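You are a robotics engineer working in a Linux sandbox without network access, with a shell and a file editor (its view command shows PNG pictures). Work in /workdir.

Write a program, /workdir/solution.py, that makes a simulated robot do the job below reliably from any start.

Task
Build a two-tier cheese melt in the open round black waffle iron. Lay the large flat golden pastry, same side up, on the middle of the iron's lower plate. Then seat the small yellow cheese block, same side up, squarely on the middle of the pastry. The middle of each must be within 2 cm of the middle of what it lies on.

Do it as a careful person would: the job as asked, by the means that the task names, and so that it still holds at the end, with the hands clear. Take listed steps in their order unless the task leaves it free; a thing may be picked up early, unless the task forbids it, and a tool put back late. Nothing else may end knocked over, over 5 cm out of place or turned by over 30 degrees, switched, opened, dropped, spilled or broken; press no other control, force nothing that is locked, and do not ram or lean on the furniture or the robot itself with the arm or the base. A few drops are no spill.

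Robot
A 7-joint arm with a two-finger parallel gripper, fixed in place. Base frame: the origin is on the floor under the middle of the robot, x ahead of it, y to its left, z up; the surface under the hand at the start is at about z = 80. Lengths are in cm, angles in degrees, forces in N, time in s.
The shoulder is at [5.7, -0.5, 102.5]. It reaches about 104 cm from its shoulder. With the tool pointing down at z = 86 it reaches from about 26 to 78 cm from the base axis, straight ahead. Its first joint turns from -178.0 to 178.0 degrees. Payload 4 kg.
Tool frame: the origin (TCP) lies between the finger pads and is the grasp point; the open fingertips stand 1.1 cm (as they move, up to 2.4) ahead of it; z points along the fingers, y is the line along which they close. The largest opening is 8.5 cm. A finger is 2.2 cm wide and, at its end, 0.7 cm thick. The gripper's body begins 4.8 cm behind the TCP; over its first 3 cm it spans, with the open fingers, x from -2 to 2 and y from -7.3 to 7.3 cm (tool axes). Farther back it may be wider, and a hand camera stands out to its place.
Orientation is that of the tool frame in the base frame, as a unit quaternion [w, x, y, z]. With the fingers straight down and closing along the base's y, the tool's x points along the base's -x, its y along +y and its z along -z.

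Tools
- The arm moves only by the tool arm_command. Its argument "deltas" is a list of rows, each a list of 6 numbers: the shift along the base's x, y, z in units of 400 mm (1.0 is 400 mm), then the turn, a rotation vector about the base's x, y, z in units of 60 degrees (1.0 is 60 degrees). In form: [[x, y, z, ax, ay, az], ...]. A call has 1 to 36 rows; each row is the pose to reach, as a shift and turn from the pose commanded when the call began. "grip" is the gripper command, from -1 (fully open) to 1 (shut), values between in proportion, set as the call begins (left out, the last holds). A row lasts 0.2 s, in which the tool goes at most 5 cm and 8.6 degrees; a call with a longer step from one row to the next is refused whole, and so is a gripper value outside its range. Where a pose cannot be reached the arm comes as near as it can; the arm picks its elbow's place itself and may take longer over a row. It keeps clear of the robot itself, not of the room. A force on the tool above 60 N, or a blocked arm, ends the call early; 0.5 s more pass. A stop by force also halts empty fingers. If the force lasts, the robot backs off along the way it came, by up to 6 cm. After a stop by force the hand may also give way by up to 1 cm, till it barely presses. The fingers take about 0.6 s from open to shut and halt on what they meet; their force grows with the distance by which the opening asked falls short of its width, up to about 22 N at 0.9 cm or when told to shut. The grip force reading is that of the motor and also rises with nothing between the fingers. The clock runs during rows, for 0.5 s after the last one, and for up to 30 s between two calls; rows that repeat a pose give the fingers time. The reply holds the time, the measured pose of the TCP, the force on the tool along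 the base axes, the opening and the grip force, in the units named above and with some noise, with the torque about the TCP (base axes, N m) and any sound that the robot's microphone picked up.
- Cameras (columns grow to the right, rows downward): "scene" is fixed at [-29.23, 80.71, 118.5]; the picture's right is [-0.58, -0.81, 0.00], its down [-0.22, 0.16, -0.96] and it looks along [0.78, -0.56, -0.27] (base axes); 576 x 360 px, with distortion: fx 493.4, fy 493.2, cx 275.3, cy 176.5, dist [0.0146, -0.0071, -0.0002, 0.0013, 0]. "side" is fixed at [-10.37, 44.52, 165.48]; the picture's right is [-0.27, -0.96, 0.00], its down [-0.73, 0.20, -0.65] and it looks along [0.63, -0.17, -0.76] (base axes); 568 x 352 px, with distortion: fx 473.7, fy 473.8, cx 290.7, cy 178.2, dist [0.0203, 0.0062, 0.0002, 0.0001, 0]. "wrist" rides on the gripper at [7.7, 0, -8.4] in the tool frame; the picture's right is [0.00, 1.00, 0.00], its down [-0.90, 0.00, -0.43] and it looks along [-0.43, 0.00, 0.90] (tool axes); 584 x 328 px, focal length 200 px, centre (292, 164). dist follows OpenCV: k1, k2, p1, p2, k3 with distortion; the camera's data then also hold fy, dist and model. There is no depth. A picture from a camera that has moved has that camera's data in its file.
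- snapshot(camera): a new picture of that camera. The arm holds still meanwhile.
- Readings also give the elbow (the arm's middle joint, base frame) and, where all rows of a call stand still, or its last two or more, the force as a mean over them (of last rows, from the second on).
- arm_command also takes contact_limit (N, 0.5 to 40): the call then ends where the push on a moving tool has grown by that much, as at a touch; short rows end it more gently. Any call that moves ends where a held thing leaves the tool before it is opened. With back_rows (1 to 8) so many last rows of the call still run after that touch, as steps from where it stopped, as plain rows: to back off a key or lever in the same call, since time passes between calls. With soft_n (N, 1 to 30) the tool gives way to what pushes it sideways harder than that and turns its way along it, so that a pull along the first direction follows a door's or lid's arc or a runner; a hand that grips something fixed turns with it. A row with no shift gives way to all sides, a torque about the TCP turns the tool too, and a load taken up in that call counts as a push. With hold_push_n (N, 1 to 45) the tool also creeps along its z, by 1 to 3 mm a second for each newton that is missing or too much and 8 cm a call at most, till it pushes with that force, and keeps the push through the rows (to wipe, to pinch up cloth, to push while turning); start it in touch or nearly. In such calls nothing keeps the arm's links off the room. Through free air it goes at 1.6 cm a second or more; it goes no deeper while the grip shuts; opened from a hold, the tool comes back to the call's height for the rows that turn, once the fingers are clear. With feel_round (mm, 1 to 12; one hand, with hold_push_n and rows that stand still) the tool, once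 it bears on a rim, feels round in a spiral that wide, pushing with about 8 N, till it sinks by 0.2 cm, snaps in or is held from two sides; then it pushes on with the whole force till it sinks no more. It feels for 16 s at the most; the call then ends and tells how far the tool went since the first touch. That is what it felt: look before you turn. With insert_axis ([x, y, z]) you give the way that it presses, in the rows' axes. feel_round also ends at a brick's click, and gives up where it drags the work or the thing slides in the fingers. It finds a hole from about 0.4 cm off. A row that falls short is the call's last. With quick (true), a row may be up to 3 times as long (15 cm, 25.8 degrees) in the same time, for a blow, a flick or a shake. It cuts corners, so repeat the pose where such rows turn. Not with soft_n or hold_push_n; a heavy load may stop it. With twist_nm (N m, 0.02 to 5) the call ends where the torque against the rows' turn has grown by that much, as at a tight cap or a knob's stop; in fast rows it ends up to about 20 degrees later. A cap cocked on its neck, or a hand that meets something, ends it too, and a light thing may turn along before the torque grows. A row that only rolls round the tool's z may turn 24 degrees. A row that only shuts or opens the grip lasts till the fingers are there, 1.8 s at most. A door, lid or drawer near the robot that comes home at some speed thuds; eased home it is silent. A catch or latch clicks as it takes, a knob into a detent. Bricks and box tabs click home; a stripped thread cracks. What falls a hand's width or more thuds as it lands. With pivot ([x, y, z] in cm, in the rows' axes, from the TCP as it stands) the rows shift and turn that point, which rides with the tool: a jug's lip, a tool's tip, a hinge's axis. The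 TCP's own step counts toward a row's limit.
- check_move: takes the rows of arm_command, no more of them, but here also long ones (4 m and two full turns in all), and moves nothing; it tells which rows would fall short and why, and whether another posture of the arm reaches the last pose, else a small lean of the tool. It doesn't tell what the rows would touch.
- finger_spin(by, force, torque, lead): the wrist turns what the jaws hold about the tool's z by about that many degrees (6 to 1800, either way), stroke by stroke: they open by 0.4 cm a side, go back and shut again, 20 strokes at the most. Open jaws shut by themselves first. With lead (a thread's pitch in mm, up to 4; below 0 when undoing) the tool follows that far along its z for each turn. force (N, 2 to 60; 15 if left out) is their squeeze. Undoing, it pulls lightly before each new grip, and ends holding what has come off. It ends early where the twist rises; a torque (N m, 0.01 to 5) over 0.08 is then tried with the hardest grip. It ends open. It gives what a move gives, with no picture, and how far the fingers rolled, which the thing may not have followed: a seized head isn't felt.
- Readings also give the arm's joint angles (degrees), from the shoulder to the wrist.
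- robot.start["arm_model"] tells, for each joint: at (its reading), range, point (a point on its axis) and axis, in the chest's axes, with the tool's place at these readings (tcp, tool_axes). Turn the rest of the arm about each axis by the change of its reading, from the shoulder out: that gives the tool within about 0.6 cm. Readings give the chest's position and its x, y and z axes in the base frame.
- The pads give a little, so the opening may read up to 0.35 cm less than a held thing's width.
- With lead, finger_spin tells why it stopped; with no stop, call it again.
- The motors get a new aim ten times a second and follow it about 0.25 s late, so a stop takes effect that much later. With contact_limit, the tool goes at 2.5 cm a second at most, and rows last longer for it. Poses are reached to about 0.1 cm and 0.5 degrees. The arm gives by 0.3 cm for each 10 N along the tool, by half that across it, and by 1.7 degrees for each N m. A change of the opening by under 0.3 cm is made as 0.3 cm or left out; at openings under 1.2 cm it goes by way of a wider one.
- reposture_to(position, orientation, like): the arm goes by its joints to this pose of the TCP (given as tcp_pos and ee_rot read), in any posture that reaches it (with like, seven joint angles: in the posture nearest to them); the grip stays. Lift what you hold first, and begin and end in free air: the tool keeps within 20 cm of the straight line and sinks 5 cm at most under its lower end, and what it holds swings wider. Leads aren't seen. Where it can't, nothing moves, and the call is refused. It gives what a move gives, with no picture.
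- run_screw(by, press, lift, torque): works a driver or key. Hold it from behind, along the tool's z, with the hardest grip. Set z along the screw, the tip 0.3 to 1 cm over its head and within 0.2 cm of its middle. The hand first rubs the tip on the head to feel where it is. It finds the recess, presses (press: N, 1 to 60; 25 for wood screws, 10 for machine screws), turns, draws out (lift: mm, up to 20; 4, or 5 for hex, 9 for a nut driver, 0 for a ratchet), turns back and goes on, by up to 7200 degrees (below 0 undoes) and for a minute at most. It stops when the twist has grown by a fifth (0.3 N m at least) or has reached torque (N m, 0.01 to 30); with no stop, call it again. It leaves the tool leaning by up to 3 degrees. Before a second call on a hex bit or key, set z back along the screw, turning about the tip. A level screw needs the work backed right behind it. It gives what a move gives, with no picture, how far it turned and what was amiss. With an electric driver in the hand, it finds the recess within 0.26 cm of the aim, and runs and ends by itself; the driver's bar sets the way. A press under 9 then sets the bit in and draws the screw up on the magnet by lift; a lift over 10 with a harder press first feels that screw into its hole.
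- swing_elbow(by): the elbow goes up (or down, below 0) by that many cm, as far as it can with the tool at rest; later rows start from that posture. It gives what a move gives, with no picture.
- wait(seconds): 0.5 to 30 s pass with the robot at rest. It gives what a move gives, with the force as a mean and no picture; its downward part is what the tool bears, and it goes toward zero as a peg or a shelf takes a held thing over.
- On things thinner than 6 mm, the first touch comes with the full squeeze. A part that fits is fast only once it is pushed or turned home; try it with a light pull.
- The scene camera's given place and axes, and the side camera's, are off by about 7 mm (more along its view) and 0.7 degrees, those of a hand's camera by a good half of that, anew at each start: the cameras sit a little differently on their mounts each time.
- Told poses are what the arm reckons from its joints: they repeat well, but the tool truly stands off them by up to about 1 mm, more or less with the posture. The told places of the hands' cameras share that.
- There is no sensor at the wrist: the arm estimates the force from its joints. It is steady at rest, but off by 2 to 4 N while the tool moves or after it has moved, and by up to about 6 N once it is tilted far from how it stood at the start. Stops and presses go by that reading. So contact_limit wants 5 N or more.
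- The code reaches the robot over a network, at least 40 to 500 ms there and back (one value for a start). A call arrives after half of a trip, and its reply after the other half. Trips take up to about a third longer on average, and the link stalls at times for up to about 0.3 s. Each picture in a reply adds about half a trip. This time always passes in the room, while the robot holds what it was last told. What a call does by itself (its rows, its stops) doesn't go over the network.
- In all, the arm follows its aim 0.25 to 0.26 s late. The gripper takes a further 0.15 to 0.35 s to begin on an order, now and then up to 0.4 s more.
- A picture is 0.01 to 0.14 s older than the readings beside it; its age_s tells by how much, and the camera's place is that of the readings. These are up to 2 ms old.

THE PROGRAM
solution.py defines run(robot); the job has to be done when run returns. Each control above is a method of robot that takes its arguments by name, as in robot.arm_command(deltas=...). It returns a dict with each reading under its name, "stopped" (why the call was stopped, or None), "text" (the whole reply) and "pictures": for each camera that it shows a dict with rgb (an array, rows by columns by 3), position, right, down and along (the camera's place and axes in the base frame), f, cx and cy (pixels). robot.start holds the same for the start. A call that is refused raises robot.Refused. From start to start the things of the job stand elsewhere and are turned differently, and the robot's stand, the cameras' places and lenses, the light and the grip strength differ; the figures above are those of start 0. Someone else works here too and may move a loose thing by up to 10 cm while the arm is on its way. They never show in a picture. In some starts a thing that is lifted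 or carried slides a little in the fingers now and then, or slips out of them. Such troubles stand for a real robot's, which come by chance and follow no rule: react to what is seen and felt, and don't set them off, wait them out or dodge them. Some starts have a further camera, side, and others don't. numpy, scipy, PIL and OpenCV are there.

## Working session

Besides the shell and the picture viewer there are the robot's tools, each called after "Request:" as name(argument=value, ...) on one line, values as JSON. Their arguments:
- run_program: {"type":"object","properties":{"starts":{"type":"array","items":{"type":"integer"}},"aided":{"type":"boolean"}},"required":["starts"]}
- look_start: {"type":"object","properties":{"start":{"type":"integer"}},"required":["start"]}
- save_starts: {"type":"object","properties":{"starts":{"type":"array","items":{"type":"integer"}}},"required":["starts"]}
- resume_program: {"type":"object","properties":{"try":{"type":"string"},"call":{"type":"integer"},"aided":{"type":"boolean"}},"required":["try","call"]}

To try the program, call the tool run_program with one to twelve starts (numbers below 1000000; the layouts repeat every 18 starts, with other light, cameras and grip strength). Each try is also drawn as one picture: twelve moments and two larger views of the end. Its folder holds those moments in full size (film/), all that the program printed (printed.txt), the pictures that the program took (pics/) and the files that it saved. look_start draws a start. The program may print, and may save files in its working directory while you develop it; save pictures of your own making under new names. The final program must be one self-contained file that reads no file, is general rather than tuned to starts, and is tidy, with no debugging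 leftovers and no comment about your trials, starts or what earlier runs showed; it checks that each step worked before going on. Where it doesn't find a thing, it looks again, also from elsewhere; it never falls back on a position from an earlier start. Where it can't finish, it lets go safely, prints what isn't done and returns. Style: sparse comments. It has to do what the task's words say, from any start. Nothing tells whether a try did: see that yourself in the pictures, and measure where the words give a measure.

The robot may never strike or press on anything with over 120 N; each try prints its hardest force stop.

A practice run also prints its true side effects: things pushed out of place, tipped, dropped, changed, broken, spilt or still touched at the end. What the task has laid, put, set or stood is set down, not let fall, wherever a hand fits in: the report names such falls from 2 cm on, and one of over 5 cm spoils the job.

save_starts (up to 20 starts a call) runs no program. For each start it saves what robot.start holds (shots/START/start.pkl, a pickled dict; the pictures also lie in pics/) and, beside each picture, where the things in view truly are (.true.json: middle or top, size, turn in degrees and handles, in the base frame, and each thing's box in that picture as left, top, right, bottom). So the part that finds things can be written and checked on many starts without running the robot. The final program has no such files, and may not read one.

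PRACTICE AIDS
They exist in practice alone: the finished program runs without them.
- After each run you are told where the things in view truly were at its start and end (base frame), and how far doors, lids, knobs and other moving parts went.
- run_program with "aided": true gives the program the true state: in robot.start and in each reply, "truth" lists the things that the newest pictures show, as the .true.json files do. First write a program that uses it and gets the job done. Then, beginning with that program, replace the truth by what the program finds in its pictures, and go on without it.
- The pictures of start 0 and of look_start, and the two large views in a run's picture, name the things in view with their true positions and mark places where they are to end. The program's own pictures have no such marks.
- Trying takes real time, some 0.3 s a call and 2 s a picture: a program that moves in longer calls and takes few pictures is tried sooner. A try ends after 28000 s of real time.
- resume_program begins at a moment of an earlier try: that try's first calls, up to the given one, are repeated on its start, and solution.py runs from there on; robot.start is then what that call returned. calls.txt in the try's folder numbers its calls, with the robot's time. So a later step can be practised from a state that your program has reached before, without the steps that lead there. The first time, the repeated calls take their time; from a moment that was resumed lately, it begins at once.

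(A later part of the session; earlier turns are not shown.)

```bash
cd /workdir && wc -l dev/main.py dev/main_v8.py dev/wrap.py dev/exp_hem.py && sed -n 1,420p dev/main.py
```

```text
  1241 dev/main.py
  1108 dev/main_v8.py
    41 dev/wrap.py
    38 dev/exp_hem.py
  2428 total
"""Build the cheese melt: pastry onto the waffle iron's lower plate, cheese block onto the pastry.

Lengths are in cm, angles in degrees, forces in N.
"""
from dataclasses import dataclass, replace

import cv2
import numpy as np
from scipy.ndimage import map_coordinates
from scipy.optimize import least_squares
from scipy.spatial.transform import Rotation

COUNTER_Z = 80.0
UP = np.array([0.0, 0.0, 1.0])


def unit(angle):
    a = np.radians(angle)
    return np.stack([np.cos(a), np.sin(a), np.zeros_like(a)], -1)


def wrap(angle, period=360):
    return (angle + period / 2) % period - period / 2


def apart(a, b):
    """Horizontal distance."""
    return np.linalg.norm((a - b)[..., :2], axis=-1)


def shares(count):
    """Even steps up to 1, at least count of them."""
    return np.linspace(0, 1, int(np.ceil(count)) + 1)[1:]


def grid(*axes):
    return np.stack(np.meshgrid(*axes, indexing="ij"), -1).reshape(-1, len(axes))


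# ---------------------------------------------------------------- hand camera

def tip_length(opening):
    """How far the fingertips stand ahead of the TCP."""
    return np.interp(opening, [0.0, 3.0, 4.5, 6.0, 7.0, 8.5], [2.4, 2.3, 2.15, 1.85, 1.6, 1.1])


def hand_parts(opening):
    """Convex pieces of the gripper, in the tool frame."""
    half, tip = opening / 2, tip_length(opening)
    parts = [grid((-3.7, 3.7), (-4.3, 4.3), (-9.0, -8.2)), grid((-2.0, 2.0), (-4.3, 4.3), (-8.2, -6.5))]
    for side in (-1, 1):
        pad = grid((-1.2, 1.2), side * np.array([half, half + 0.8]), (tip, tip - 3.8))
        joint = grid((-1.5, 1.5), side * np.array([half, half + 1.7]), (tip - 3.8, tip - 5.0))
        link = grid((-2.0, 2.0), side * np.array([half * 0.6, half + 3.1]), (tip - 6.0,))
        knuckle = grid((-2.0, 2.0), side * np.array([half * 0.6, half / 4 + 6.3]), (-6.5, -8.5))
        parts += [np.vstack([pad, joint]), np.vstack([joint, link, knuckle])]
    return parts


class View:
    """A hand-camera picture; shift corrects the camera's told place, in the tool frame."""

    def __init__(self, picture, tcp, tool, opening, shift):
        self.tcp, self.tool = tcp, tool
        self.origin = np.asarray(picture["position"]) + tool @ shift
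        self.axes = np.array([picture[k] for k in ("right", "down", "along")])
        self.f = picture["f"]
        self.middle = np.array([picture["cx"], picture["cy"]]) - 0.5
        rgb = cv2.GaussianBlur(picture["rgb"].astype(np.float32), (0, 0), 0.7)
        self.grey = np.log(rgb.mean(2) + 8)
        tones = np.log(rgb + 35)
        tones -= np.median(tones - tones[..., 1:2], axis=(0, 1))
        red, green, blue = np.moveaxis(tones, 2, 0)
        glare = np.clip((rgb[..., 1] - 235) / 15, 0, 1)
        self.yellow = np.where(rgb[..., 0] > 246, green, np.minimum(red, green)) - blue + 0.06 * glare
        self.yellow_or_glare = np.maximum(self.yellow, 0.3 * glare)
        self.orange = np.abs(red - green)
        hand = np.zeros(self.grey.shape, np.uint8)
        for part in hand_parts(opening):
            cv2.fillConvexPoly(hand, cv2.convexHull(self.project(tcp + part @ tool.T).astype(np.int32)), 1)
        self.free = 1.0 - cv2.dilate(hand, np.ones((3, 3), np.uint8))

    def hide(self, points):
        """Ignore what lies behind the convex body with these corners."""
        cv2.fillConvexPoly(self.free, cv2.convexHull(self.project(points).astype(np.int32)), 0)
        self.free = cv2.erode(self.free, np.ones((3, 3), np.uint8))

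    def project(self, points):
        local = (points - self.origin) @ self.axes.T
        return local[..., :2] / np.maximum(local[..., 2:], 0.5) * self.f + self.middle

    def scale(self, point):
        """Pixels per cm at this point."""
        return self.f / np.linalg.norm(point - self.origin)

    def ground(self, pixels, z):
        """Where the rays through these pixels meet the level z."""
        flat = (pixels - self.middle) / self.f
        rays = np.concatenate([flat, np.ones_like(flat[..., :1])], -1) @ self.axes
        return self.origin + rays * (z - self.origin[2]) / np.minimum(rays[..., 2:], -1e-3)

    @staticmethod
    def read(image, pixels):
        return map_coordinates(image, [pixels[..., 1], pixels[..., 0]], order=1, mode="nearest")

    def shows(self, pixels):
        return map_coordinates(self.free, [pixels[..., 1], pixels[..., 0]], order=0) > 0.5


def mount_shift(views):
    """The camera's offset on its mount, from the light strips on the open finger pads."""
    x, (y0, y1), (z0, z1), gap = 1.1, (4.36, 4.91), (-2.68, 0.8), 0.09
    pairs = []
    for side in (-1, 1):
        for z in np.linspace(z0 + 0.25, z1 - 0.25, 12):
            pairs += [[(x, side * (y + k * gap), z) for k in (way, -way)] for y, way in ((y0, 1), (y1, -1))]
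        for y in np.linspace(y0 + 0.15, y1 - 0.15, 4):
            pairs += [[(x, side * y, z + k * 1.5 * gap) for k in (way, -way)] for z, way in ((z0, 1), (z1, -1))]
    pairs = np.array(pairs)
    best = np.zeros(3)
    for step, count in ((0.1, 15), (0.04, 3), (0.015, 3)):
        shifts = best + grid(*[np.arange(-count, count + 1) * step] * 3)
        score = 0
        for view in views:
            grey = view.read(view.grey, view.project(view.tcp + (pairs - shifts[:, None, None]) @ view.tool.T))
            score += np.tanh((grey[..., 0] - grey[..., 1]) / 0.35).mean(1) / len(views)
        best = shifts[score.argmax()]
    return best, score.max()


# ---------------------------------------------------------------- waffle iron

PLATE_Z = COUNTER_Z + 4.1
RIM_CIRCLES = ((9.35, 4.9), (8.7, 5.6), (8.1, 5.0))  # radius, height over the counter
RIM_TOP = COUNTER_Z + 5.8
LID_BACK, LID_HEIGHT, LID_RADIUS, LID_LEAN = 8.3, 15.0, 9.3, 6.0


@dataclass
class Iron:
    """Middle of the lower plate's top, and the direction from there to the lid."""
    centre: np.ndarray
    heading: float

    def at(self, ahead, left, z):
        place = self.centre + ahead * unit(self.heading) + left * unit(self.heading + 90)
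        return np.array([place[0], place[1], z])

    def ahead(self, point):
        return (point - self.centre) @ unit(self.heading)

    def left(self, point):
        return (point - self.centre) @ unit(self.heading + 90)


def masked_mean(values, shown, least):
    return (values * shown).sum(-1) / np.maximum(shown.sum(-1), least * shown.shape[-1])


def lid_score(view, places, band):
    """How well a dark upright disc before a light wall fits each (x, y, heading)."""
    back, left = unit(places[:, 2]), unit(places[:, 2] + 90)
    rise = UP * np.cos(np.radians(LID_LEAN)) - back * np.sin(np.radians(LID_LEAN))
    centre = np.c_[places[:, :2], np.full(len(places), COUNTER_Z + LID_HEIGHT)] + LID_BACK * back
    turn = unit(np.arange(5, 360, 10.0))
    spokes = turn[:, :1] * left[:, None] + turn[:, 1:2] * rise[:, None]
    core, inner, outer = (view.project(centre[:, None] + r * spokes)
                          for r in (LID_RADIUS / 2, LID_RADIUS - band, LID_RADIUS + band))
    inside = np.maximum(view.read(view.grey, inner), view.read(view.grey, core))
    contrast = np.tanh((view.read(view.grey, outer) - inside) / 0.8)
    return masked_mean(contrast, view.shows(outer) & view.shows(inner), 0.55)


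def rim_score(view, places):
    """How well the plate's rim circles fit each (x, y)."""
    spokes, tangents = unit(np.arange(0, 360, 5.0)), unit(np.arange(90, 450, 5.0))
    score = 0
    for radius, height in RIM_CIRCLES:
        ring = np.c_[places[:, :2], np.full(len(places), COUNTER_Z + height)][:, None] + radius * spokes
        pixels = view.project(ring)
        along = view.project(ring + 0.1 * tangents) - pixels
        along /= np.linalg.norm(along, axis=-1, keepdims=True) + 1e-9
        across, lengthwise = (np.abs(view.read(view.grey, pixels + d) - view.read(view.grey, pixels - d))
                              for d in (along[..., ::-1] * (1, -1), along))
        score += masked_mean(np.tanh(across / 0.15) - np.tanh(lengthwise / 0.15), view.shows(pixels), 0.5)
    return score / len(RIM_CIRCLES)


def spot_iron(view):
    """The iron's rough place, from its open lid, or None."""
    places = grid(np.arange(-15, 55, 1.5), np.arange(-45, 45, 1.5), np.arange(-45, 46, 15.0))
    places[:, :2] += view.origin[:2]
    scores = lid_score(view, places, 1.5)
    places = places[scores.argmax()] + grid(np.arange(-3, 3.1, 0.5), np.arange(-4, 4.1, 0.5), np.arange(-20, 21, 4.0))
    scores = lid_score(view, places, 0.6)
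    x, y, heading = places[scores.argmax()]
    return Iron(np.array([x, y, PLATE_Z]), heading) if scores.max() > 0.55 else None


def refine_iron(view, iron, reach=3.0, turn=True):
    """The iron's exact place, from its rim, or None."""
    place = iron.centre[:2]
    for span, step in ((reach, 0.2), (0.2, 0.04)):
        places = place + grid(*[np.arange(-span, span + step / 2, step)] * 2)
        scores = rim_score(view, places)
        place = places[scores.argmax()]
    if scores.max() < 0.25:
        return None
    heading = iron.heading
    if turn:
        places = grid(place[:1], place[1:], heading + np.arange(-25, 25.1, 0.5))
        heading = places[lid_score(view, places, 0.3).argmax(), 2]
    return Iron(np.array([*place, PLATE_Z]), heading)


# ---------------------------------------------------------------- pail

PAIL_FOOT, PAIL_RADIUS, PAIL_TOP = 8.3, 9.4, COUNTER_Z + 15.0


def pail_score(view, places, band):
    """How well a white wall, from a foot on the counter up to a shaded mouth, fits each (x, y)."""
    towards = np.degrees(np.arctan2(*(view.origin[:2] - places).T[::-1]))
    spokes = unit(towards[:, None] + np.arange(-80, 81, 8.0))
    score = 0
    for radius, z, outward in ((PAIL_FOOT, COUNTER_Z, band), (PAIL_RADIUS - 0.6, PAIL_TOP, -band)):
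        centre = np.c_[places, np.full(len(places), z)][:, None]
        wall, beyond = (view.project(centre + r * spokes) for r in (radius - outward, radius + outward))
        contrast = np.tanh((view.read(view.grey, wall) - view.read(view.grey, beyond)) / 0.3)
        score += masked_mean(contrast, view.shows(wall) & view.shows(beyond), 0.6) / 2
    return score


def spot_pail(view, iron):
    """The middle of a pail that stands near the iron, or None."""
    places = iron.centre[:2] + grid(np.arange(-25, 15, 1.0), np.arange(-45, 45, 1.0))
    places = places[apart(places, iron.centre[:2]) > 16]
    places = places[pail_score(view, places, 1.0).argmax()] + grid(*[np.arange(-1.5, 1.6, 0.2)] * 2)
    scores = pail_score(view, places, 0.5)
    return np.array([*places[scores.argmax()], COUNTER_Z]) if scores.max() > 0.62 else None


def behind_pail(view, pail, point):
    if pail is None:
        return False
    sight = np.linspace(view.origin, point, 30)
    return ((apart(sight, pail) < PAIL_RADIUS + 0.3) & (sight[:, 2] < PAIL_TOP)).any()


# ---------------------------------------------------------------- food

def slab(size, corner, edge):
    """Vertices of a block with rounded corners and bevelled edges."""
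    half = np.array(size) / 2
    arc = unit(np.linspace(0, 90, 4))[:, :2]
    layers = [np.c_[half[:2] - corner + (corner - inset) * arc, np.full(4, z)]
              for inset, z in ((edge, half[2]), (0, half[2] - edge))]
    return (np.vstack(layers)[:, None] * grid(*[(-1, 1)] * 3)).reshape(-1, 3)


@dataclass(frozen=True, eq=False)
class Food:
    name: str
    size: tuple
    shape: np.ndarray
    roughness: float   # how far its outline departs from the shape
    not_orange: float  # how much orange counts against it at an edge
    symmetry: float    # turn between the ways to grip it
    opening: float     # jaws round it
    closing: tuple     # openings that lead to the grip
    tip_gap: float     # fingertips over its underside
    give: float        # how far the hand may sink on once the held food touches down


PASTRY = Food("pastry", (10.6, 6.8, 2.2), slab((10.6, 6.8, 2.2), 1.6, 0.6), roughness=0.22, not_orange=0,
              symmetry=180, opening=8.5, closing=(6.5, 6.12), tip_gap=0.15, give=5.0)
CHEESE = Food("cheese block", (5.0, 4.5, 3.5), slab((5.0, 4.5, 3.5), 0.25, 0.2), roughness=0.15, not_orange=2,
              symmetry=90, opening=7.0, closing=(5.3, 3.6), tip_gap=0.35, give=0.3)
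TIERS = (PASTRY, CHEESE)

# How far a fit may stray from its guess: x, y, z, then turns about the food's own axes.
FLAT = np.array([5.0, 5.0, 0.01, 0.1, 0.1, 45.0])
ASKEW = np.array([5.0, 5.0, 3.0, 20.0, 20.0, 45.0])
IN_HAND = np.array([0.5, 0.5, 0.5, 5.0, 10.0, 3.0])
GOOD_FIT, FAIR_FIT = 0.75, 0.6


@dataclass
class Pose:
    centre: np.ndarray
    turn: np.ndarray
    fit: float = 0.0

    @classmethod
    def flat(cls, centre, yaw):
        return cls(np.array(centre, float), Rotation.from_euler("z", yaw, degrees=True).as_matrix())

    @property
    def yaw(self):
        return np.degrees(np.arctan2(self.turn[1, 0], self.turn[0, 0]))

    @property
    def tilt(self):
        return np.degrees(np.arccos(min(1.0, self.turn[2, 2])))

    def place(self, points):
        return self.centre + points @ self.turn.T

    def local(self, points):
        return (points - self.centre) @ self.turn

    def within(self, frame):
        return Pose(frame.local(self.centre), frame.turn.T @ self.turn)

    def carried_by(self, frame):
        return Pose(frame.place(self.centre), frame.turn @ self.turn)


def outline(view, food, pose, count=72):
    """Points spread along the food's silhouette: in its own frame, as pixels, and their outward normals."""
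    pixels = view.project(pose.place(food.shape))
    first = cv2.convexHull(pixels.astype(np.float32), returnPoints=False)[:, 0]
    second = np.roll(first, -1)
    sides = pixels[second] - pixels[first]
    lengths = np.linalg.norm(sides, axis=1) + 1e-9
    ends = np.cumsum(lengths)
    marks = (np.arange(count) + 0.5) / count * ends[-1]
    k = np.searchsorted(ends, marks)
    share = ((ends[k] - marks) / lengths[k])[:, None]
    points = share * food.shape[first[k]] + (1 - share) * food.shape[second[k]]
    return points, view.project(pose.place(points)), sides[k, ::-1] / lengths[k, None] * (1, -1)


def depth_within(view, food, pose, pixels):
    """How far each pixel lies inside the food's silhouette; negative outside it."""
    border = outline(view, food, pose)[1].astype(np.float32)
    return np.array([cv2.pointPolygonTest(border, tuple(pixel), True) for pixel in pixels])


def rings(view, food, pose):
    """Visible pixels within the silhouette: round its core, near its border and at its very edge."""
    pixels = outline(view, food, pose)[1]
    middle = pixels.mean(0)
    return [ring[view.shows(ring)] for ring in (middle + k * (pixels - middle) for k in (0.45, 0.82, 0.93))]


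def tint(view, food, pose):
    """The image in which the food stands out. Glare counts as yellow only where it bleaches the food."""
    inside = np.vstack(rings(view, food, pose)[:2])
    bleached = view.read(view.yellow_or_glare, inside) - view.read(view.yellow, inside) > 0.12
    return view.yellow_or_glare if bleached.sum() > 0.25 * len(inside) else view.yellow


def has_colour(view, food, pose, known=None):
    """Whether the food's colour fills the silhouette. At the food's known pose, plain glare will do."""
    core, border, edge = rings(view, food, pose)
    if len(border) < 12:
        return False
    image = tint(view, food, pose)
    inside = view.read(image, np.vstack([core, border]))
    if (inside < 0.4 * np.median(view.read(image, border))).mean() > 0.2:
        return False
    is_known = known is not None and apart(pose.centre, known.centre) < 1.5
    if is_known and image is not view.yellow and (inside > 0.15).mean() > 0.9:
        return True
    yellow = np.percentile(view.read(view.yellow, np.vstack([border, edge])), 50 if image is view.yellow else 85)
    return 0.15 < yellow < 0.65 and np.median(view.read(view.orange, border)) < 0.65 * yellow


def is_bare_pastry(view, cheese, pastry):
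    """Whether what fits as cheese lies within the pastry's silhouette and is no yellower than the rest of it."""
    block, base = (np.vstack(rings(view, food, pose)[:2]) for food, pose in ((CHEESE, cheese), (PASTRY, pastry)))
    if (depth_within(view, PASTRY, pastry, block) > -2).mean() < 0.7:
        return False
    rest = base[depth_within(view, CHEESE, cheese, base) < -2]
    return len(rest) < 8 or np.median(view.read(view.yellow, block)) < np.median(view.read(view.yellow, rest)) + 0.06


def edges_near(view, image, food, pose, reach):
    """The steepest fall in the image within reach of each visible silhouette point."""
    points, pixels, normals = outline(view, food, pose)
    span = 1.5 + reach * view.scale(pose.centre)
    offsets = np.arange(-span, span, 0.25)
    probes = pixels[:, None] + offsets[:, None] * normals[:, None]
    across = 1.5 * normals[:, None]
    fall = view.read(image, probes - across) - view.read(image, probes + across)
    best = (fall * view.shows(probes) * (1 - 0.5 * (offsets / span) ** 2)).argmax(1)
    rows = np.arange(len(pixels))
    shown = view.shows(pixels) & view.shows(pixels + 3 * normals)
    found = shown & (fall[rows, best] > 0.03) & (best > 0) & (best < len(offsets) - 1)
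    return points[found], probes[rows, best][found], normals[found], shown.mean()


def fit_food(view, food, guess, slack=FLAT, reaches=(1.5, 1.5, 1.0, 0.5, 0.25), least=0.55, known=None):
    """Fit the food's silhouette. The result's fit, 0 to 1, is the share of it that lies on edges."""
    def posed(v):
        step = v[:6] * slack
        return Pose(guess.centre + step[:3], guess.turn @ Rotation.from_rotvec(step[3:], degrees=True).as_matrix())

    def misses(v):
        bloom = 0.5 + 0.5 * v[6]
        return (normals * (view.project(posed(v).place(points)) - pixels)).sum(1) + bloom

    image = tint(view, food, guess) - food.not_orange * view.orange
    v = np.zeros(7)
    for reach in reaches:
        points, pixels, normals, shown = edges_near(view, image, food, posed(v), reach)
        miss = misses(v)
        slopes = np.array([misses(v + nudge) - miss for nudge in 1e-3 * np.eye(7)]).T / 1e-3
        step = np.zeros(7)
        for _ in range(6):
            weights = 0.25 / (1 + ((miss + slopes @ step) / (1 + 3 * reach)) ** 2)
            step = -np.linalg.solve(slopes.T * weights @ slopes + np.eye(7), slopes.T * weights @ miss + v)
        v = v + step
    pose = posed(v)
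    allowed = 0.8 + food.roughness * view.scale(pose.centre)
    if has_colour(view, food, pose, known):
        pose.fit = np.exp(-0.5 * (misses(v) / allowed) ** 2).sum() / 72 / max(shown, least)
    return pose
```

```bash
cd /workdir && sed -n 420,900p dev/main.py
```

```text
def yellow_patches(view):
    """Outlines of the yellow regions, whole and split into their paler and deeper parts, and of glaring ones."""
    def cleaned(mask):
        return cv2.morphologyEx((mask & (view.free > 0)).astype(np.uint8), cv2.MORPH_OPEN, np.ones((5, 5), np.uint8))

    masks = [view.yellow_or_glare > 0.2]
    count, labels = cv2.connectedComponents(cleaned((view.yellow > 0.12) & (view.yellow < 0.7)))
    for label in range(1, count):
        region = labels == label
        pale, deep = np.percentile(view.yellow[region], (35, 92))
        deeper = view.yellow > (pale + deep) / 2
        masks[-1:-1] = [region, region & (view.yellow > 0.6 * deep), region & deeper, region & ~deeper]
    for mask in masks:
        for contour in cv2.findContours(cleaned(mask), cv2.RETR_EXTERNAL, cv2.CHAIN_APPROX_SIMPLE)[0]:
            yield contour[:, 0].astype(float)


def spot_food(view, food, supports, known, is_plausible):
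    """Fits of the food to the picture, best first; supports lists (height, covers(point)) from the top down."""
    def is_steep(point):
        return apart(point, view.origin) < 1.45 * (view.origin[2] - point[2])

    def counts(pose, least):
        return pose.fit > least and is_steep(pose.centre) and is_plausible(pose)

    guesses = [] if known is None else [known]
    for pixels in yellow_patches(view):
        for level, covers in supports:
            z = level + food.size[2] / 2
            middle, (a, b), angle = cv2.minAreaRect(view.ground(pixels, z)[:, :2].astype(np.float32))
            centre = np.array([*middle, z])
            if covers(centre):
                is_new = all(np.linalg.norm(centre - g.centre) > 0.7 for g in guesses)
                if is_new and is_steep(centre) and 0.45 < a * b / (food.size[0] * food.size[1]) < 4:
                    guesses.append(Pose.flat(centre, angle if a > b else angle + 90))
                break
    turns = (0, 90, 45, 135) if food.symmetry == 90 else (0, 30, -30)
    starts = [Pose.flat(g.centre, g.yaw + turn) for g in guesses for turn in turns]
    poses = [pose for pose in (fit_food(view, food, start, known=known) for start in starts) if counts(pose, FAIR_FIT)]
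    if max((p.fit for p in poses), default=0) < GOOD_FIT:
        for start in starts:
            pose = fit_food(view, food, start, ASKEW)
            rise = pose.centre[2] - start.centre[2]
            if 0.3 < rise < 4.5 and pose.centre[2] < RIM_TOP + 4 and counts(pose, GOOD_FIT):
                pose.fit -= 0.08
                poses.append(pose)
    return sorted(poses, key=lambda pose: -pose.fit)


def spot_held(view, food, gripped):
    """The pose of a held food, which may have sunk or swung between the pads since it was gripped."""
    poses = []
    for swing, sink in ((0, 0.0), (0, 1.0), (20, 0.6), (-20, 0.6), (45, 1.2), (-45, 1.2)):
        turn = Rotation.from_rotvec(swing * view.tool[:, 1], degrees=True).as_matrix()
        guess = Pose(gripped.centre - sink * UP, turn @ gripped.turn)
        poses.append(fit_food(view, food, guess, IN_HAND, (1.0, 1.0, 0.6, 0.3), least=0.35, known=gripped))
    return max(poses, key=lambda pose: pose.fit - pose.tilt / 250)


# ---------------------------------------------------------------- arm

SHOULDER, WRIST_LENGTH, REACH = np.array([6.0, 0.0, 102.5]), 31.0, (25.0, 72.7)
MAX_OPENING, PAD_HALF_WIDTH = 8.5, 1.1
FREE_AIR = np.array([33.0, 32.0, 116.0])
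USUAL_POSTURE = np.array([50.0, 15.0, 0.0, 68.0, 0.0, 97.0, 130.0])


def azimuth(point):
    return np.degrees(np.arctan2(point[1] - SHOULDER[1], point[0] - SHOULDER[0]))


@dataclass
class Stance:
    """A tool pose with level jaws. At yaw 0 the camera is on the robot's side; lean tips it over the fingers."""
    tcp: np.ndarray
    yaw: float
    lean: float = 0.0

    @property
    def tool(self):
        return Rotation.from_euler("yz", [180 + self.lean, self.yaw], degrees=True).as_matrix()

    def to(self, tcp):
        return Stance(np.array(tcp, float), self.yaw, self.lean)

    def at_height(self, z):
        return self.to([*self.tcp[:2], z])

    def is_like(self, other):
        return apart(self.tcp, other.tcp) < 2.5 and abs(self.yaw - other.yaw) < 20 and self.lean == other.lean

    @property
    def wrist(self):
        return self.tcp - WRIST_LENGTH * self.tool[:, 2]

    @property
    def stretch(self):
        return np.linalg.norm(self.wrist - SHOULDER)

    def raised(self, height):
        """Straight above this stance, but drawn in or pushed out as far as the arm's reach demands."""
        above = self.to(self.tcp + height * UP)
        excess = above.stretch - np.clip(above.stretch, *REACH)
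        return above.to(above.tcp - 1.05 * excess * unit(azimuth(above.wrist)))

    def backed(self, distance):
        """Drawn back along the fingers."""
        return self.to(self.tcp - distance * self.tool[:, 2]).raised(0)

    @property
    def in_reach(self):
        return all(REACH[0] < s.stretch < REACH[1] for s in (self, self.to(self.tcp + 2.5 * UP)))


class Arm:
    def __init__(self, robot):
        self.robot = robot
        self.yaw = 0.0
        self.shift = np.zeros(3)
        self.note(robot.start)
        self.first_frame = self.frame

    def note(self, reply):
        self.reply = reply
        self.tcp = np.array(reply["tcp_pos"], float)
        self.tool = Rotation.from_quat(np.roll(reply["ee_rot"], -1)).as_matrix()
        self.yaw += wrap(np.degrees(np.arctan2(-self.tool[0, 1], self.tool[1, 1])) - self.yaw)
        self.opening, self.grip_force = reply["opening"], reply["grasp_force"]

    @property
    def stance(self):
        along = self.tool[:, 2]
        return Stance(self.tcp, self.yaw, np.degrees(np.arctan2(-along @ unit(self.yaw), -along[2])))

    @property
    def frame(self):
        return Pose(self.tcp, self.tool)

    @property
    def is_twisted(self):
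        """Whether shoulder or wrist has flipped over, the hand is wound a turn too far, or a joint is at its stop."""
        joints = np.array(self.reply["joint angles"])
        wound = abs(joints[6] - (180 + self.yaw - azimuth(self.tcp))) > 220
        return joints[1] < -10 or joints[5] < 0 or wound or np.abs(joints).max() > 173

    @property
    def was_struck(self):
        return "force" in (self.reply["stopped"] or "")

    def frame_at(self, joints):
        """The tool's pose at these joint angles."""
        start, frame = self.robot.start, self.first_frame
        model = start["arm_model"]
        for k in reversed(range(len(joints))):
            pivot = np.add(start["chest position"], model["point"][k])
            turn = Rotation.from_rotvec((joints[k] - model["at"][k]) * np.array(model["axis"][k]), degrees=True)
            frame = Pose(pivot + turn.apply(frame.centre - pivot), turn.as_matrix() @ frame.turn)
        return frame

    def posture_near(self, joints, point):
        """These joint angles, with shoulder and elbow changed to bring the TCP near the point without leaning back."""
        def misses(arm):
            return np.r_[self.frame_at(np.r_[arm, joints[4:]]).centre - point, 0.25 * (arm - joints[:4])]

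        low, high = (-170, 2, -170, 20), (170, 110, 170, 130)
        return np.r_[least_squares(misses, np.clip(joints[:4], low, high), bounds=(low, high)).x, joints[4:]]

    def untwist(self):
        """Swing by the joints into the usual posture, in short legs that lead the hand straight to FREE_AIR."""
        for legs in (4, 3, 2, 1):
            now = np.array(self.reply["joint angles"])
            joints = self.posture_near(now + (USUAL_POSTURE - now) / legs, self.tcp + (FREE_AIR - self.tcp) / legs)
            frame = self.frame_at(joints)
            orientation = np.roll(Rotation.from_matrix(frame.turn).as_quat(), 1)
            try:
                self.note(self.robot.reposture_to(position=frame.centre.tolist(), orientation=orientation.tolist(),
                                                  like=joints.tolist()))
            except self.robot.Refused as reason:
                print(f"Going on in an awkward posture: {reason}.")
                return
        self.yaw = wrap(self.yaw)

    def path_through(self, stances, step):
        """Tool poses in small steps, which first bring the jaws level."""
        start = self.stance
        skew = Rotation.from_matrix(start.tool @ self.tool.T).as_rotvec(degrees=True)
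        path = [Pose(self.tcp, Rotation.from_rotvec(k * skew, degrees=True).as_matrix() @ self.tool)
                for k in shares(np.linalg.norm(skew) / 6 - 0.2)]
        for goal in stances:
            shift, turn, tip = goal.tcp - start.tcp, goal.yaw - start.yaw, goal.lean - start.lean
            for k in shares(max(np.linalg.norm(shift) / step, np.hypot(turn, tip) / 7, 1)):
                stance = Stance(start.tcp + k * shift, start.yaw + k * turn, start.lean + k * tip)
                path.append(Pose(stance.tcp, stance.tool))
            start = goal
        return path

    def move(self, *stances, step=4.0, **options):
        """Go through the stances in straight lines; tell whether the last was reached."""
        path = self.path_through(stances, step)
        for first in range(0, len(path), 24):
            part = path[first:first + 24]
            shifts = np.array([pose.centre - self.tcp for pose in part])
            turns = Rotation.from_matrix([pose.turn @ self.tool.T for pose in part]).as_rotvec(degrees=True)
            self.note(self.robot.arm_command(deltas=np.c_[shifts / 40, turns / 60].tolist(), **options))
            error = Rotation.from_matrix(part[-1].turn @ self.tool.T).magnitude()
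            if self.reply["stopped"] or np.linalg.norm(part[-1].centre - self.tcp) > 0.6 or np.degrees(error) > 3:
                return False
        return True

    def grip(self, opening):
        self.note(self.robot.arm_command(deltas=[[0.0] * 6] * 3, grip=1 - 2 * opening / MAX_OPENING))

    def steady_grip(self):
        """The grip force, once the fingers have come to rest."""
        readings = [(self.opening, self.grip_force)]
        for _ in range(8):
            self.note(self.robot.wait(seconds=0.5))
            readings.append((self.opening, self.grip_force))
            if len(readings) > 2 and (np.ptp(readings[-3:], axis=0) < (0.1, 1.5)).all():
                break
        return np.median(readings[-3:], axis=0)[1]

    def view_of(self, reply):
        return View(reply["pictures"]["wrist"], self.tcp, self.tool, self.opening, self.shift)

    def look(self):
        return self.view_of(self.robot.snapshot(camera="wrist"))


# ---------------------------------------------------------------- grasps and pushes

HOVER = 11.0  # over a grasp, for a first look
PUSH_OPENING, PUSH_LENGTH = 3.0, 8.0
HAND_BULK = np.vstack([grid((6.0, 9.7), (-2.0, 2.0), (-7.0, -10.5)),
                       grid((-5.7,), (-2.0, 2.0), (-8.4, -12.0)),
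                       grid((-4.5, 0.0, 4.5), (-3.0, 3.0), (-11.0, -16.0, -21.0, -26.0))])


def grasp_stance(food, pose, yaw, lean):
    """Puts the lowest point of the pads beside the food's middle, so that it stays balanced if it slides."""
    stance = Stance(pose.centre - (food.size[2] / 2 - food.tip_gap) * UP, yaw, lean)
    lowest = np.array([-PAD_HALF_WIDTH if lean else 0.0, 0.0, tip_length(max(food.closing[-1], 4.5))])
    return stance.to(stance.tcp - stance.tool @ lowest + (0.2 if lean else 0.0) * unit(yaw))


def finger_room(stance, opening):
    """Points that cover where the fingers come down, a little over their tips."""
    sides = opening / 2 + np.arange(-0.3, 2.3, 0.2)
    level = tip_length(opening) - tip_length(MAX_OPENING)
    return stance.tcp + grid(np.arange(-1.6, 1.7, 0.4), np.r_[-sides, sides], (level,)) @ stance.tool.T


def footprint(food, pose):
    return pose.place(grid(*[np.arange(-side / 2 - 0.8, side / 2 + 1, 0.5) for side in food.size[:2]], (0.0,)))


def overlap(food, pose, room):
    """Share of the room, and of the space just over it, that this food takes up."""
    columns = pose.local(room[:, None] + np.arange(-1, 6)[:, None] * UP)
    return (np.abs(columns) < np.array(food.size) / 2).all(2).any(1).mean()


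def clutter(view, food, pose, room):
    """Share of the room that shows sharp edges other than the food's own."""
    pixels = view.project(room)
    other = (depth_within(view, food, pose, pixels) < -4) & view.shows(pixels)
    slope = np.hypot(*np.gradient(cv2.GaussianBlur(view.grey, (0, 0), 0.8)))
    return (other & (view.read(slope, pixels) > 0.06)).mean()


def hand_points(stances, opening):
    corners = np.vstack([*hand_parts(opening), HAND_BULK])
    return np.vstack([stance.tcp + corners @ stance.tool.T for stance in stances])


def into_pail(points, pail):
    """How far the points reach into a small margin round the pail."""
    if pail is None:
        return 0.0
    wall = np.interp(points[:, 2], (COUNTER_Z, PAIL_TOP - 4), (PAIL_FOOT, PAIL_RADIUS))
    return (wall + 0.7 - apart(points, pail))[points[:, 2] < PAIL_TOP + 2].max(initial=0)


def crowding(points, iron, pail):
    """A cost for coming near the iron's lid and rim, the pail, or other things beside the iron."""
    ahead, aside, z = iron.ahead(points), np.abs(iron.left(points)), points[:, 2]
    lid_face = LID_BACK - (z - COUNTER_Z - LID_HEIGHT) * np.tan(np.radians(LID_LEAN))
    into_lid = (ahead - lid_face + 1.0)[(aside < LID_RADIUS) & (z < COUNTER_Z + 28)].max(initial=0)
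    on_rim = ((np.abs(apart(points, iron.centre) - 8.7) < 1.0) & (z < RIM_TOP)).any()
    beside = (ahead + 15)[(aside > 9.0) & (aside < 32) & (z < COUNTER_Z + (17 if pail is None else 10))].max(initial=0)
    return 4 * (into_lid + into_pail(points, pail)) + 3 * on_rim + 0.3 * beside


def grasp_sweep(food, grasp):
    """Where the open hand passes on its way down."""
    return hand_points(map(grasp.raised, np.linspace(0, HOVER, 5)), food.opening)


def wrist_turn(point, direction):
    """The yaw that gives the hand this direction over the point, and a cost for the wrist's strain."""
    bearing = azimuth(point)
    yaw = bearing - 180 + wrap(direction - bearing + 180)
    return yaw, max(0, yaw - bearing + 8, bearing - 270 - yaw) / 3


def grasps(food, pose):
    """The reachable ways to grip the food, each with a cost that favours an upright, unstrained wrist."""
    for turn in np.arange(0, 360, food.symmetry):
        yaw, strain = wrist_turn(pose.centre, pose.yaw + turn)
        for lean in (0, 30, 38, 46, 54):
            grasp = grasp_stance(food, pose, yaw, lean)
            if grasp.in_reach:
                yield lean / 15 + strain + 0.5 * (turn % 180 != 0), grasp


def pushes(pose, direction):
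    """The reachable ways to push the pastry in this direction with both fingertips: cost, first and last stance."""
    way = unit(direction)
    for turn in (0, 180):
        yaw, strain = wrist_turn(pose.centre, direction + turn)
        for lean in (0, -30, 30):
            tips = Stance(pose.centre, yaw, lean).at_height(COUNTER_Z + (1.45 if lean else 0.9))
            face = tips.tool[:, 0] / (tips.tool[:, 0] @ way)
            behind = ((tips.tcp - pose.place(PASTRY.shape)) @ face).max() + PAD_HALF_WIDTH + 0.45
            first = tips.to(tips.tcp - behind * way - tip_length(PUSH_OPENING) * tips.tool[:, 2])
            last = first.to(first.tcp + (PUSH_LENGTH + 0.4) * way)
            if first.in_reach and last.in_reach:
                yield abs(lean) / 30 + strain, first, last


def push_sweep(first, last):
    return hand_points([end.backed(h) for end in (first, last) for h in np.linspace(0, HOVER, 5)], PUSH_OPENING)


# ---------------------------------------------------------------- the job

LANE = -22.0          # the way along the counter, this far in front of the plate's middle
FRONT = -31.0         # nothing is pushed nearer to the counter's edge than this
CARRY_LIFT = 5.3      # clears the loose blocks on the counter
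FIRM_GRIP, WEAK_GRIP, NO_GRIP = 1.6, 0.7, 0.4
PASTRY_TOP = 2.1
AIMED_MISS, ALLOWED_MISS = 1.1, 1.7
SURVEY_Z = 116.0
SURVEY_POINTS = ((33, 35), (42, 20), (28, 50), (44, 38), (22, 30), (42, -2), (36, -24))


class Unfinished(Exception):
    pass


class Slipped(Unfinished):
    pass


@dataclass
class Hold:
    """A food in the fingers; the poses are in the tool frame."""
    food: Food
    squeezed: Food
    taken_at: Stance
    gripped: Pose
    hanging: Pose
    sag: float = 0.0  # how much lower it reaches than when it was gripped


class Job:
    def __init__(self, robot):
        self.arm = Arm(robot)
        self.view = self.arm.view_of(robot.start)
        self.iron = None
        self.pail = None
        self.hold = None
        self.pushes_left = 7
        self.poses = dict.fromkeys(TIERS)
        self.placed = dict.fromkeys(TIERS, False)

    # Looking

    def look(self):
        self.view = self.arm.look()
        return self.view

    def overviews(self):
        """Views from high over one part of the counter after another."""
        for x, y in SURVEY_POINTS:
            point = np.array([x, y, SURVEY_Z])
            self.travel(Stance(point, min(0, azimuth(point) - 15)))
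            yield self.look()

    def survey(self):
        yield self.view
        yield from self.overviews()

    def calibrate(self):
        views = [self.view]
        if self.arm.opening < MAX_OPENING - 0.15:
            self.arm.grip(MAX_OPENING)
            views = []
        for view in self.overviews():
            views.append(view)
            shift, score = mount_shift(views)
            if score > 0.6:
                self.arm.shift = shift
                view.origin = view.origin + view.tool @ shift
                return
        raise Unfinished("the hand camera does not show the fingers")

    def find_iron(self):
        for view in self.survey():
            rough = spot_iron(view)
            if rough is None:
                continue
            over = Stance(rough.at(-11, 0, SURVEY_Z - 9), rough.heading)
            if self.arm.tcp[2] > SURVEY_Z - 5:
                self.arm.move(over.to(rough.at(-16, 0, SURVEY_Z - 3)))
            self.travel(over)
            exact = refine_iron(self.look(), spot_iron(self.view) or rough)
            if exact is not None:
                pail = spot_pail(self.view, exact)
                self.iron, self.pail = exact, self.pail if pail is None else pail
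                return
        raise Unfinished("the waffle iron was not found")

    def supports(self, food):
        levels = [(PLATE_Z, lambda p: apart(p, self.iron.centre) < 7.0),
                  (COUNTER_Z, lambda p: apart(p, SHOULDER) < 100 and p[0] > 12)]
        pastry = self.poses[PASTRY]
        if food is CHEESE and pastry is not None:
            top = pastry.centre[2] - PASTRY.size[2] / 2 + PASTRY_TOP
            levels.insert(0, (top, lambda p: (np.abs(pastry.local(p)[:2]) < np.array(PASTRY.size[:2]) / 2).all()))
        return levels

    def spot(self, food, view, missed=()):
        """The food's pose in this view, or None."""
        def is_plausible(pose):
            if food is CHEESE and self.poses[PASTRY] is not None and is_bare_pastry(view, pose, self.poses[PASTRY]):
                return False
            return not behind_pail(view, self.pail, pose.centre)

        for pose in spot_food(view, food, self.supports(food), self.poses[food], is_plausible):
            if sum(apart(pose.centre, place) < 3 for place in missed) < 2:
                self.poses[food] = pose
                return pose
        return None

    def find(self, food, missed=()):
        """Search the counter; places where the food was twice sought in vain come last."""
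        for places in (missed, ()):
            if any(self.spot(food, view, places) for view in self.survey()):
                return
        raise Unfinished(f"the {food.name} was not found")

    def inspect(self, last):
        """Look into the iron, again from farther off if in doubt, and judge the tiers up to the last one laid."""
        for ahead, height in ((-2, 16), (-6, 19)):
            self.travel(Stance(self.iron.at(ahead, 0, PLATE_Z + height), self.iron.heading))
            iron = refine_iron(self.look(), self.iron, turn=False)
            if iron is None:
                self.find_iron()
            else:
                self.iron = iron
            self.placed = dict.fromkeys(TIERS, False)
            self.placed[PASTRY] = self.is_seated(PASTRY, AIMED_MISS if last is PASTRY else ALLOWED_MISS)
            if self.placed[PASTRY] and last is CHEESE:
                self.placed[CHEESE] = self.is_seated(CHEESE, AIMED_MISS)
            if self.placed[last]:
                return

    def is_seated(self, food, miss):
        pose = self.spot(food, self.view)
        if pose is None:
            return False
        middle, heading = self.goal(food)
        square = food is PASTRY or abs(wrap(pose.yaw - heading, 90)) < 12
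        return square and apart(pose.centre, middle) < miss and abs(pose.centre[2] - food.size[2] / 2 - middle[2]) < 1.0

    # Moving

    def route(self, now, goal, z):
```

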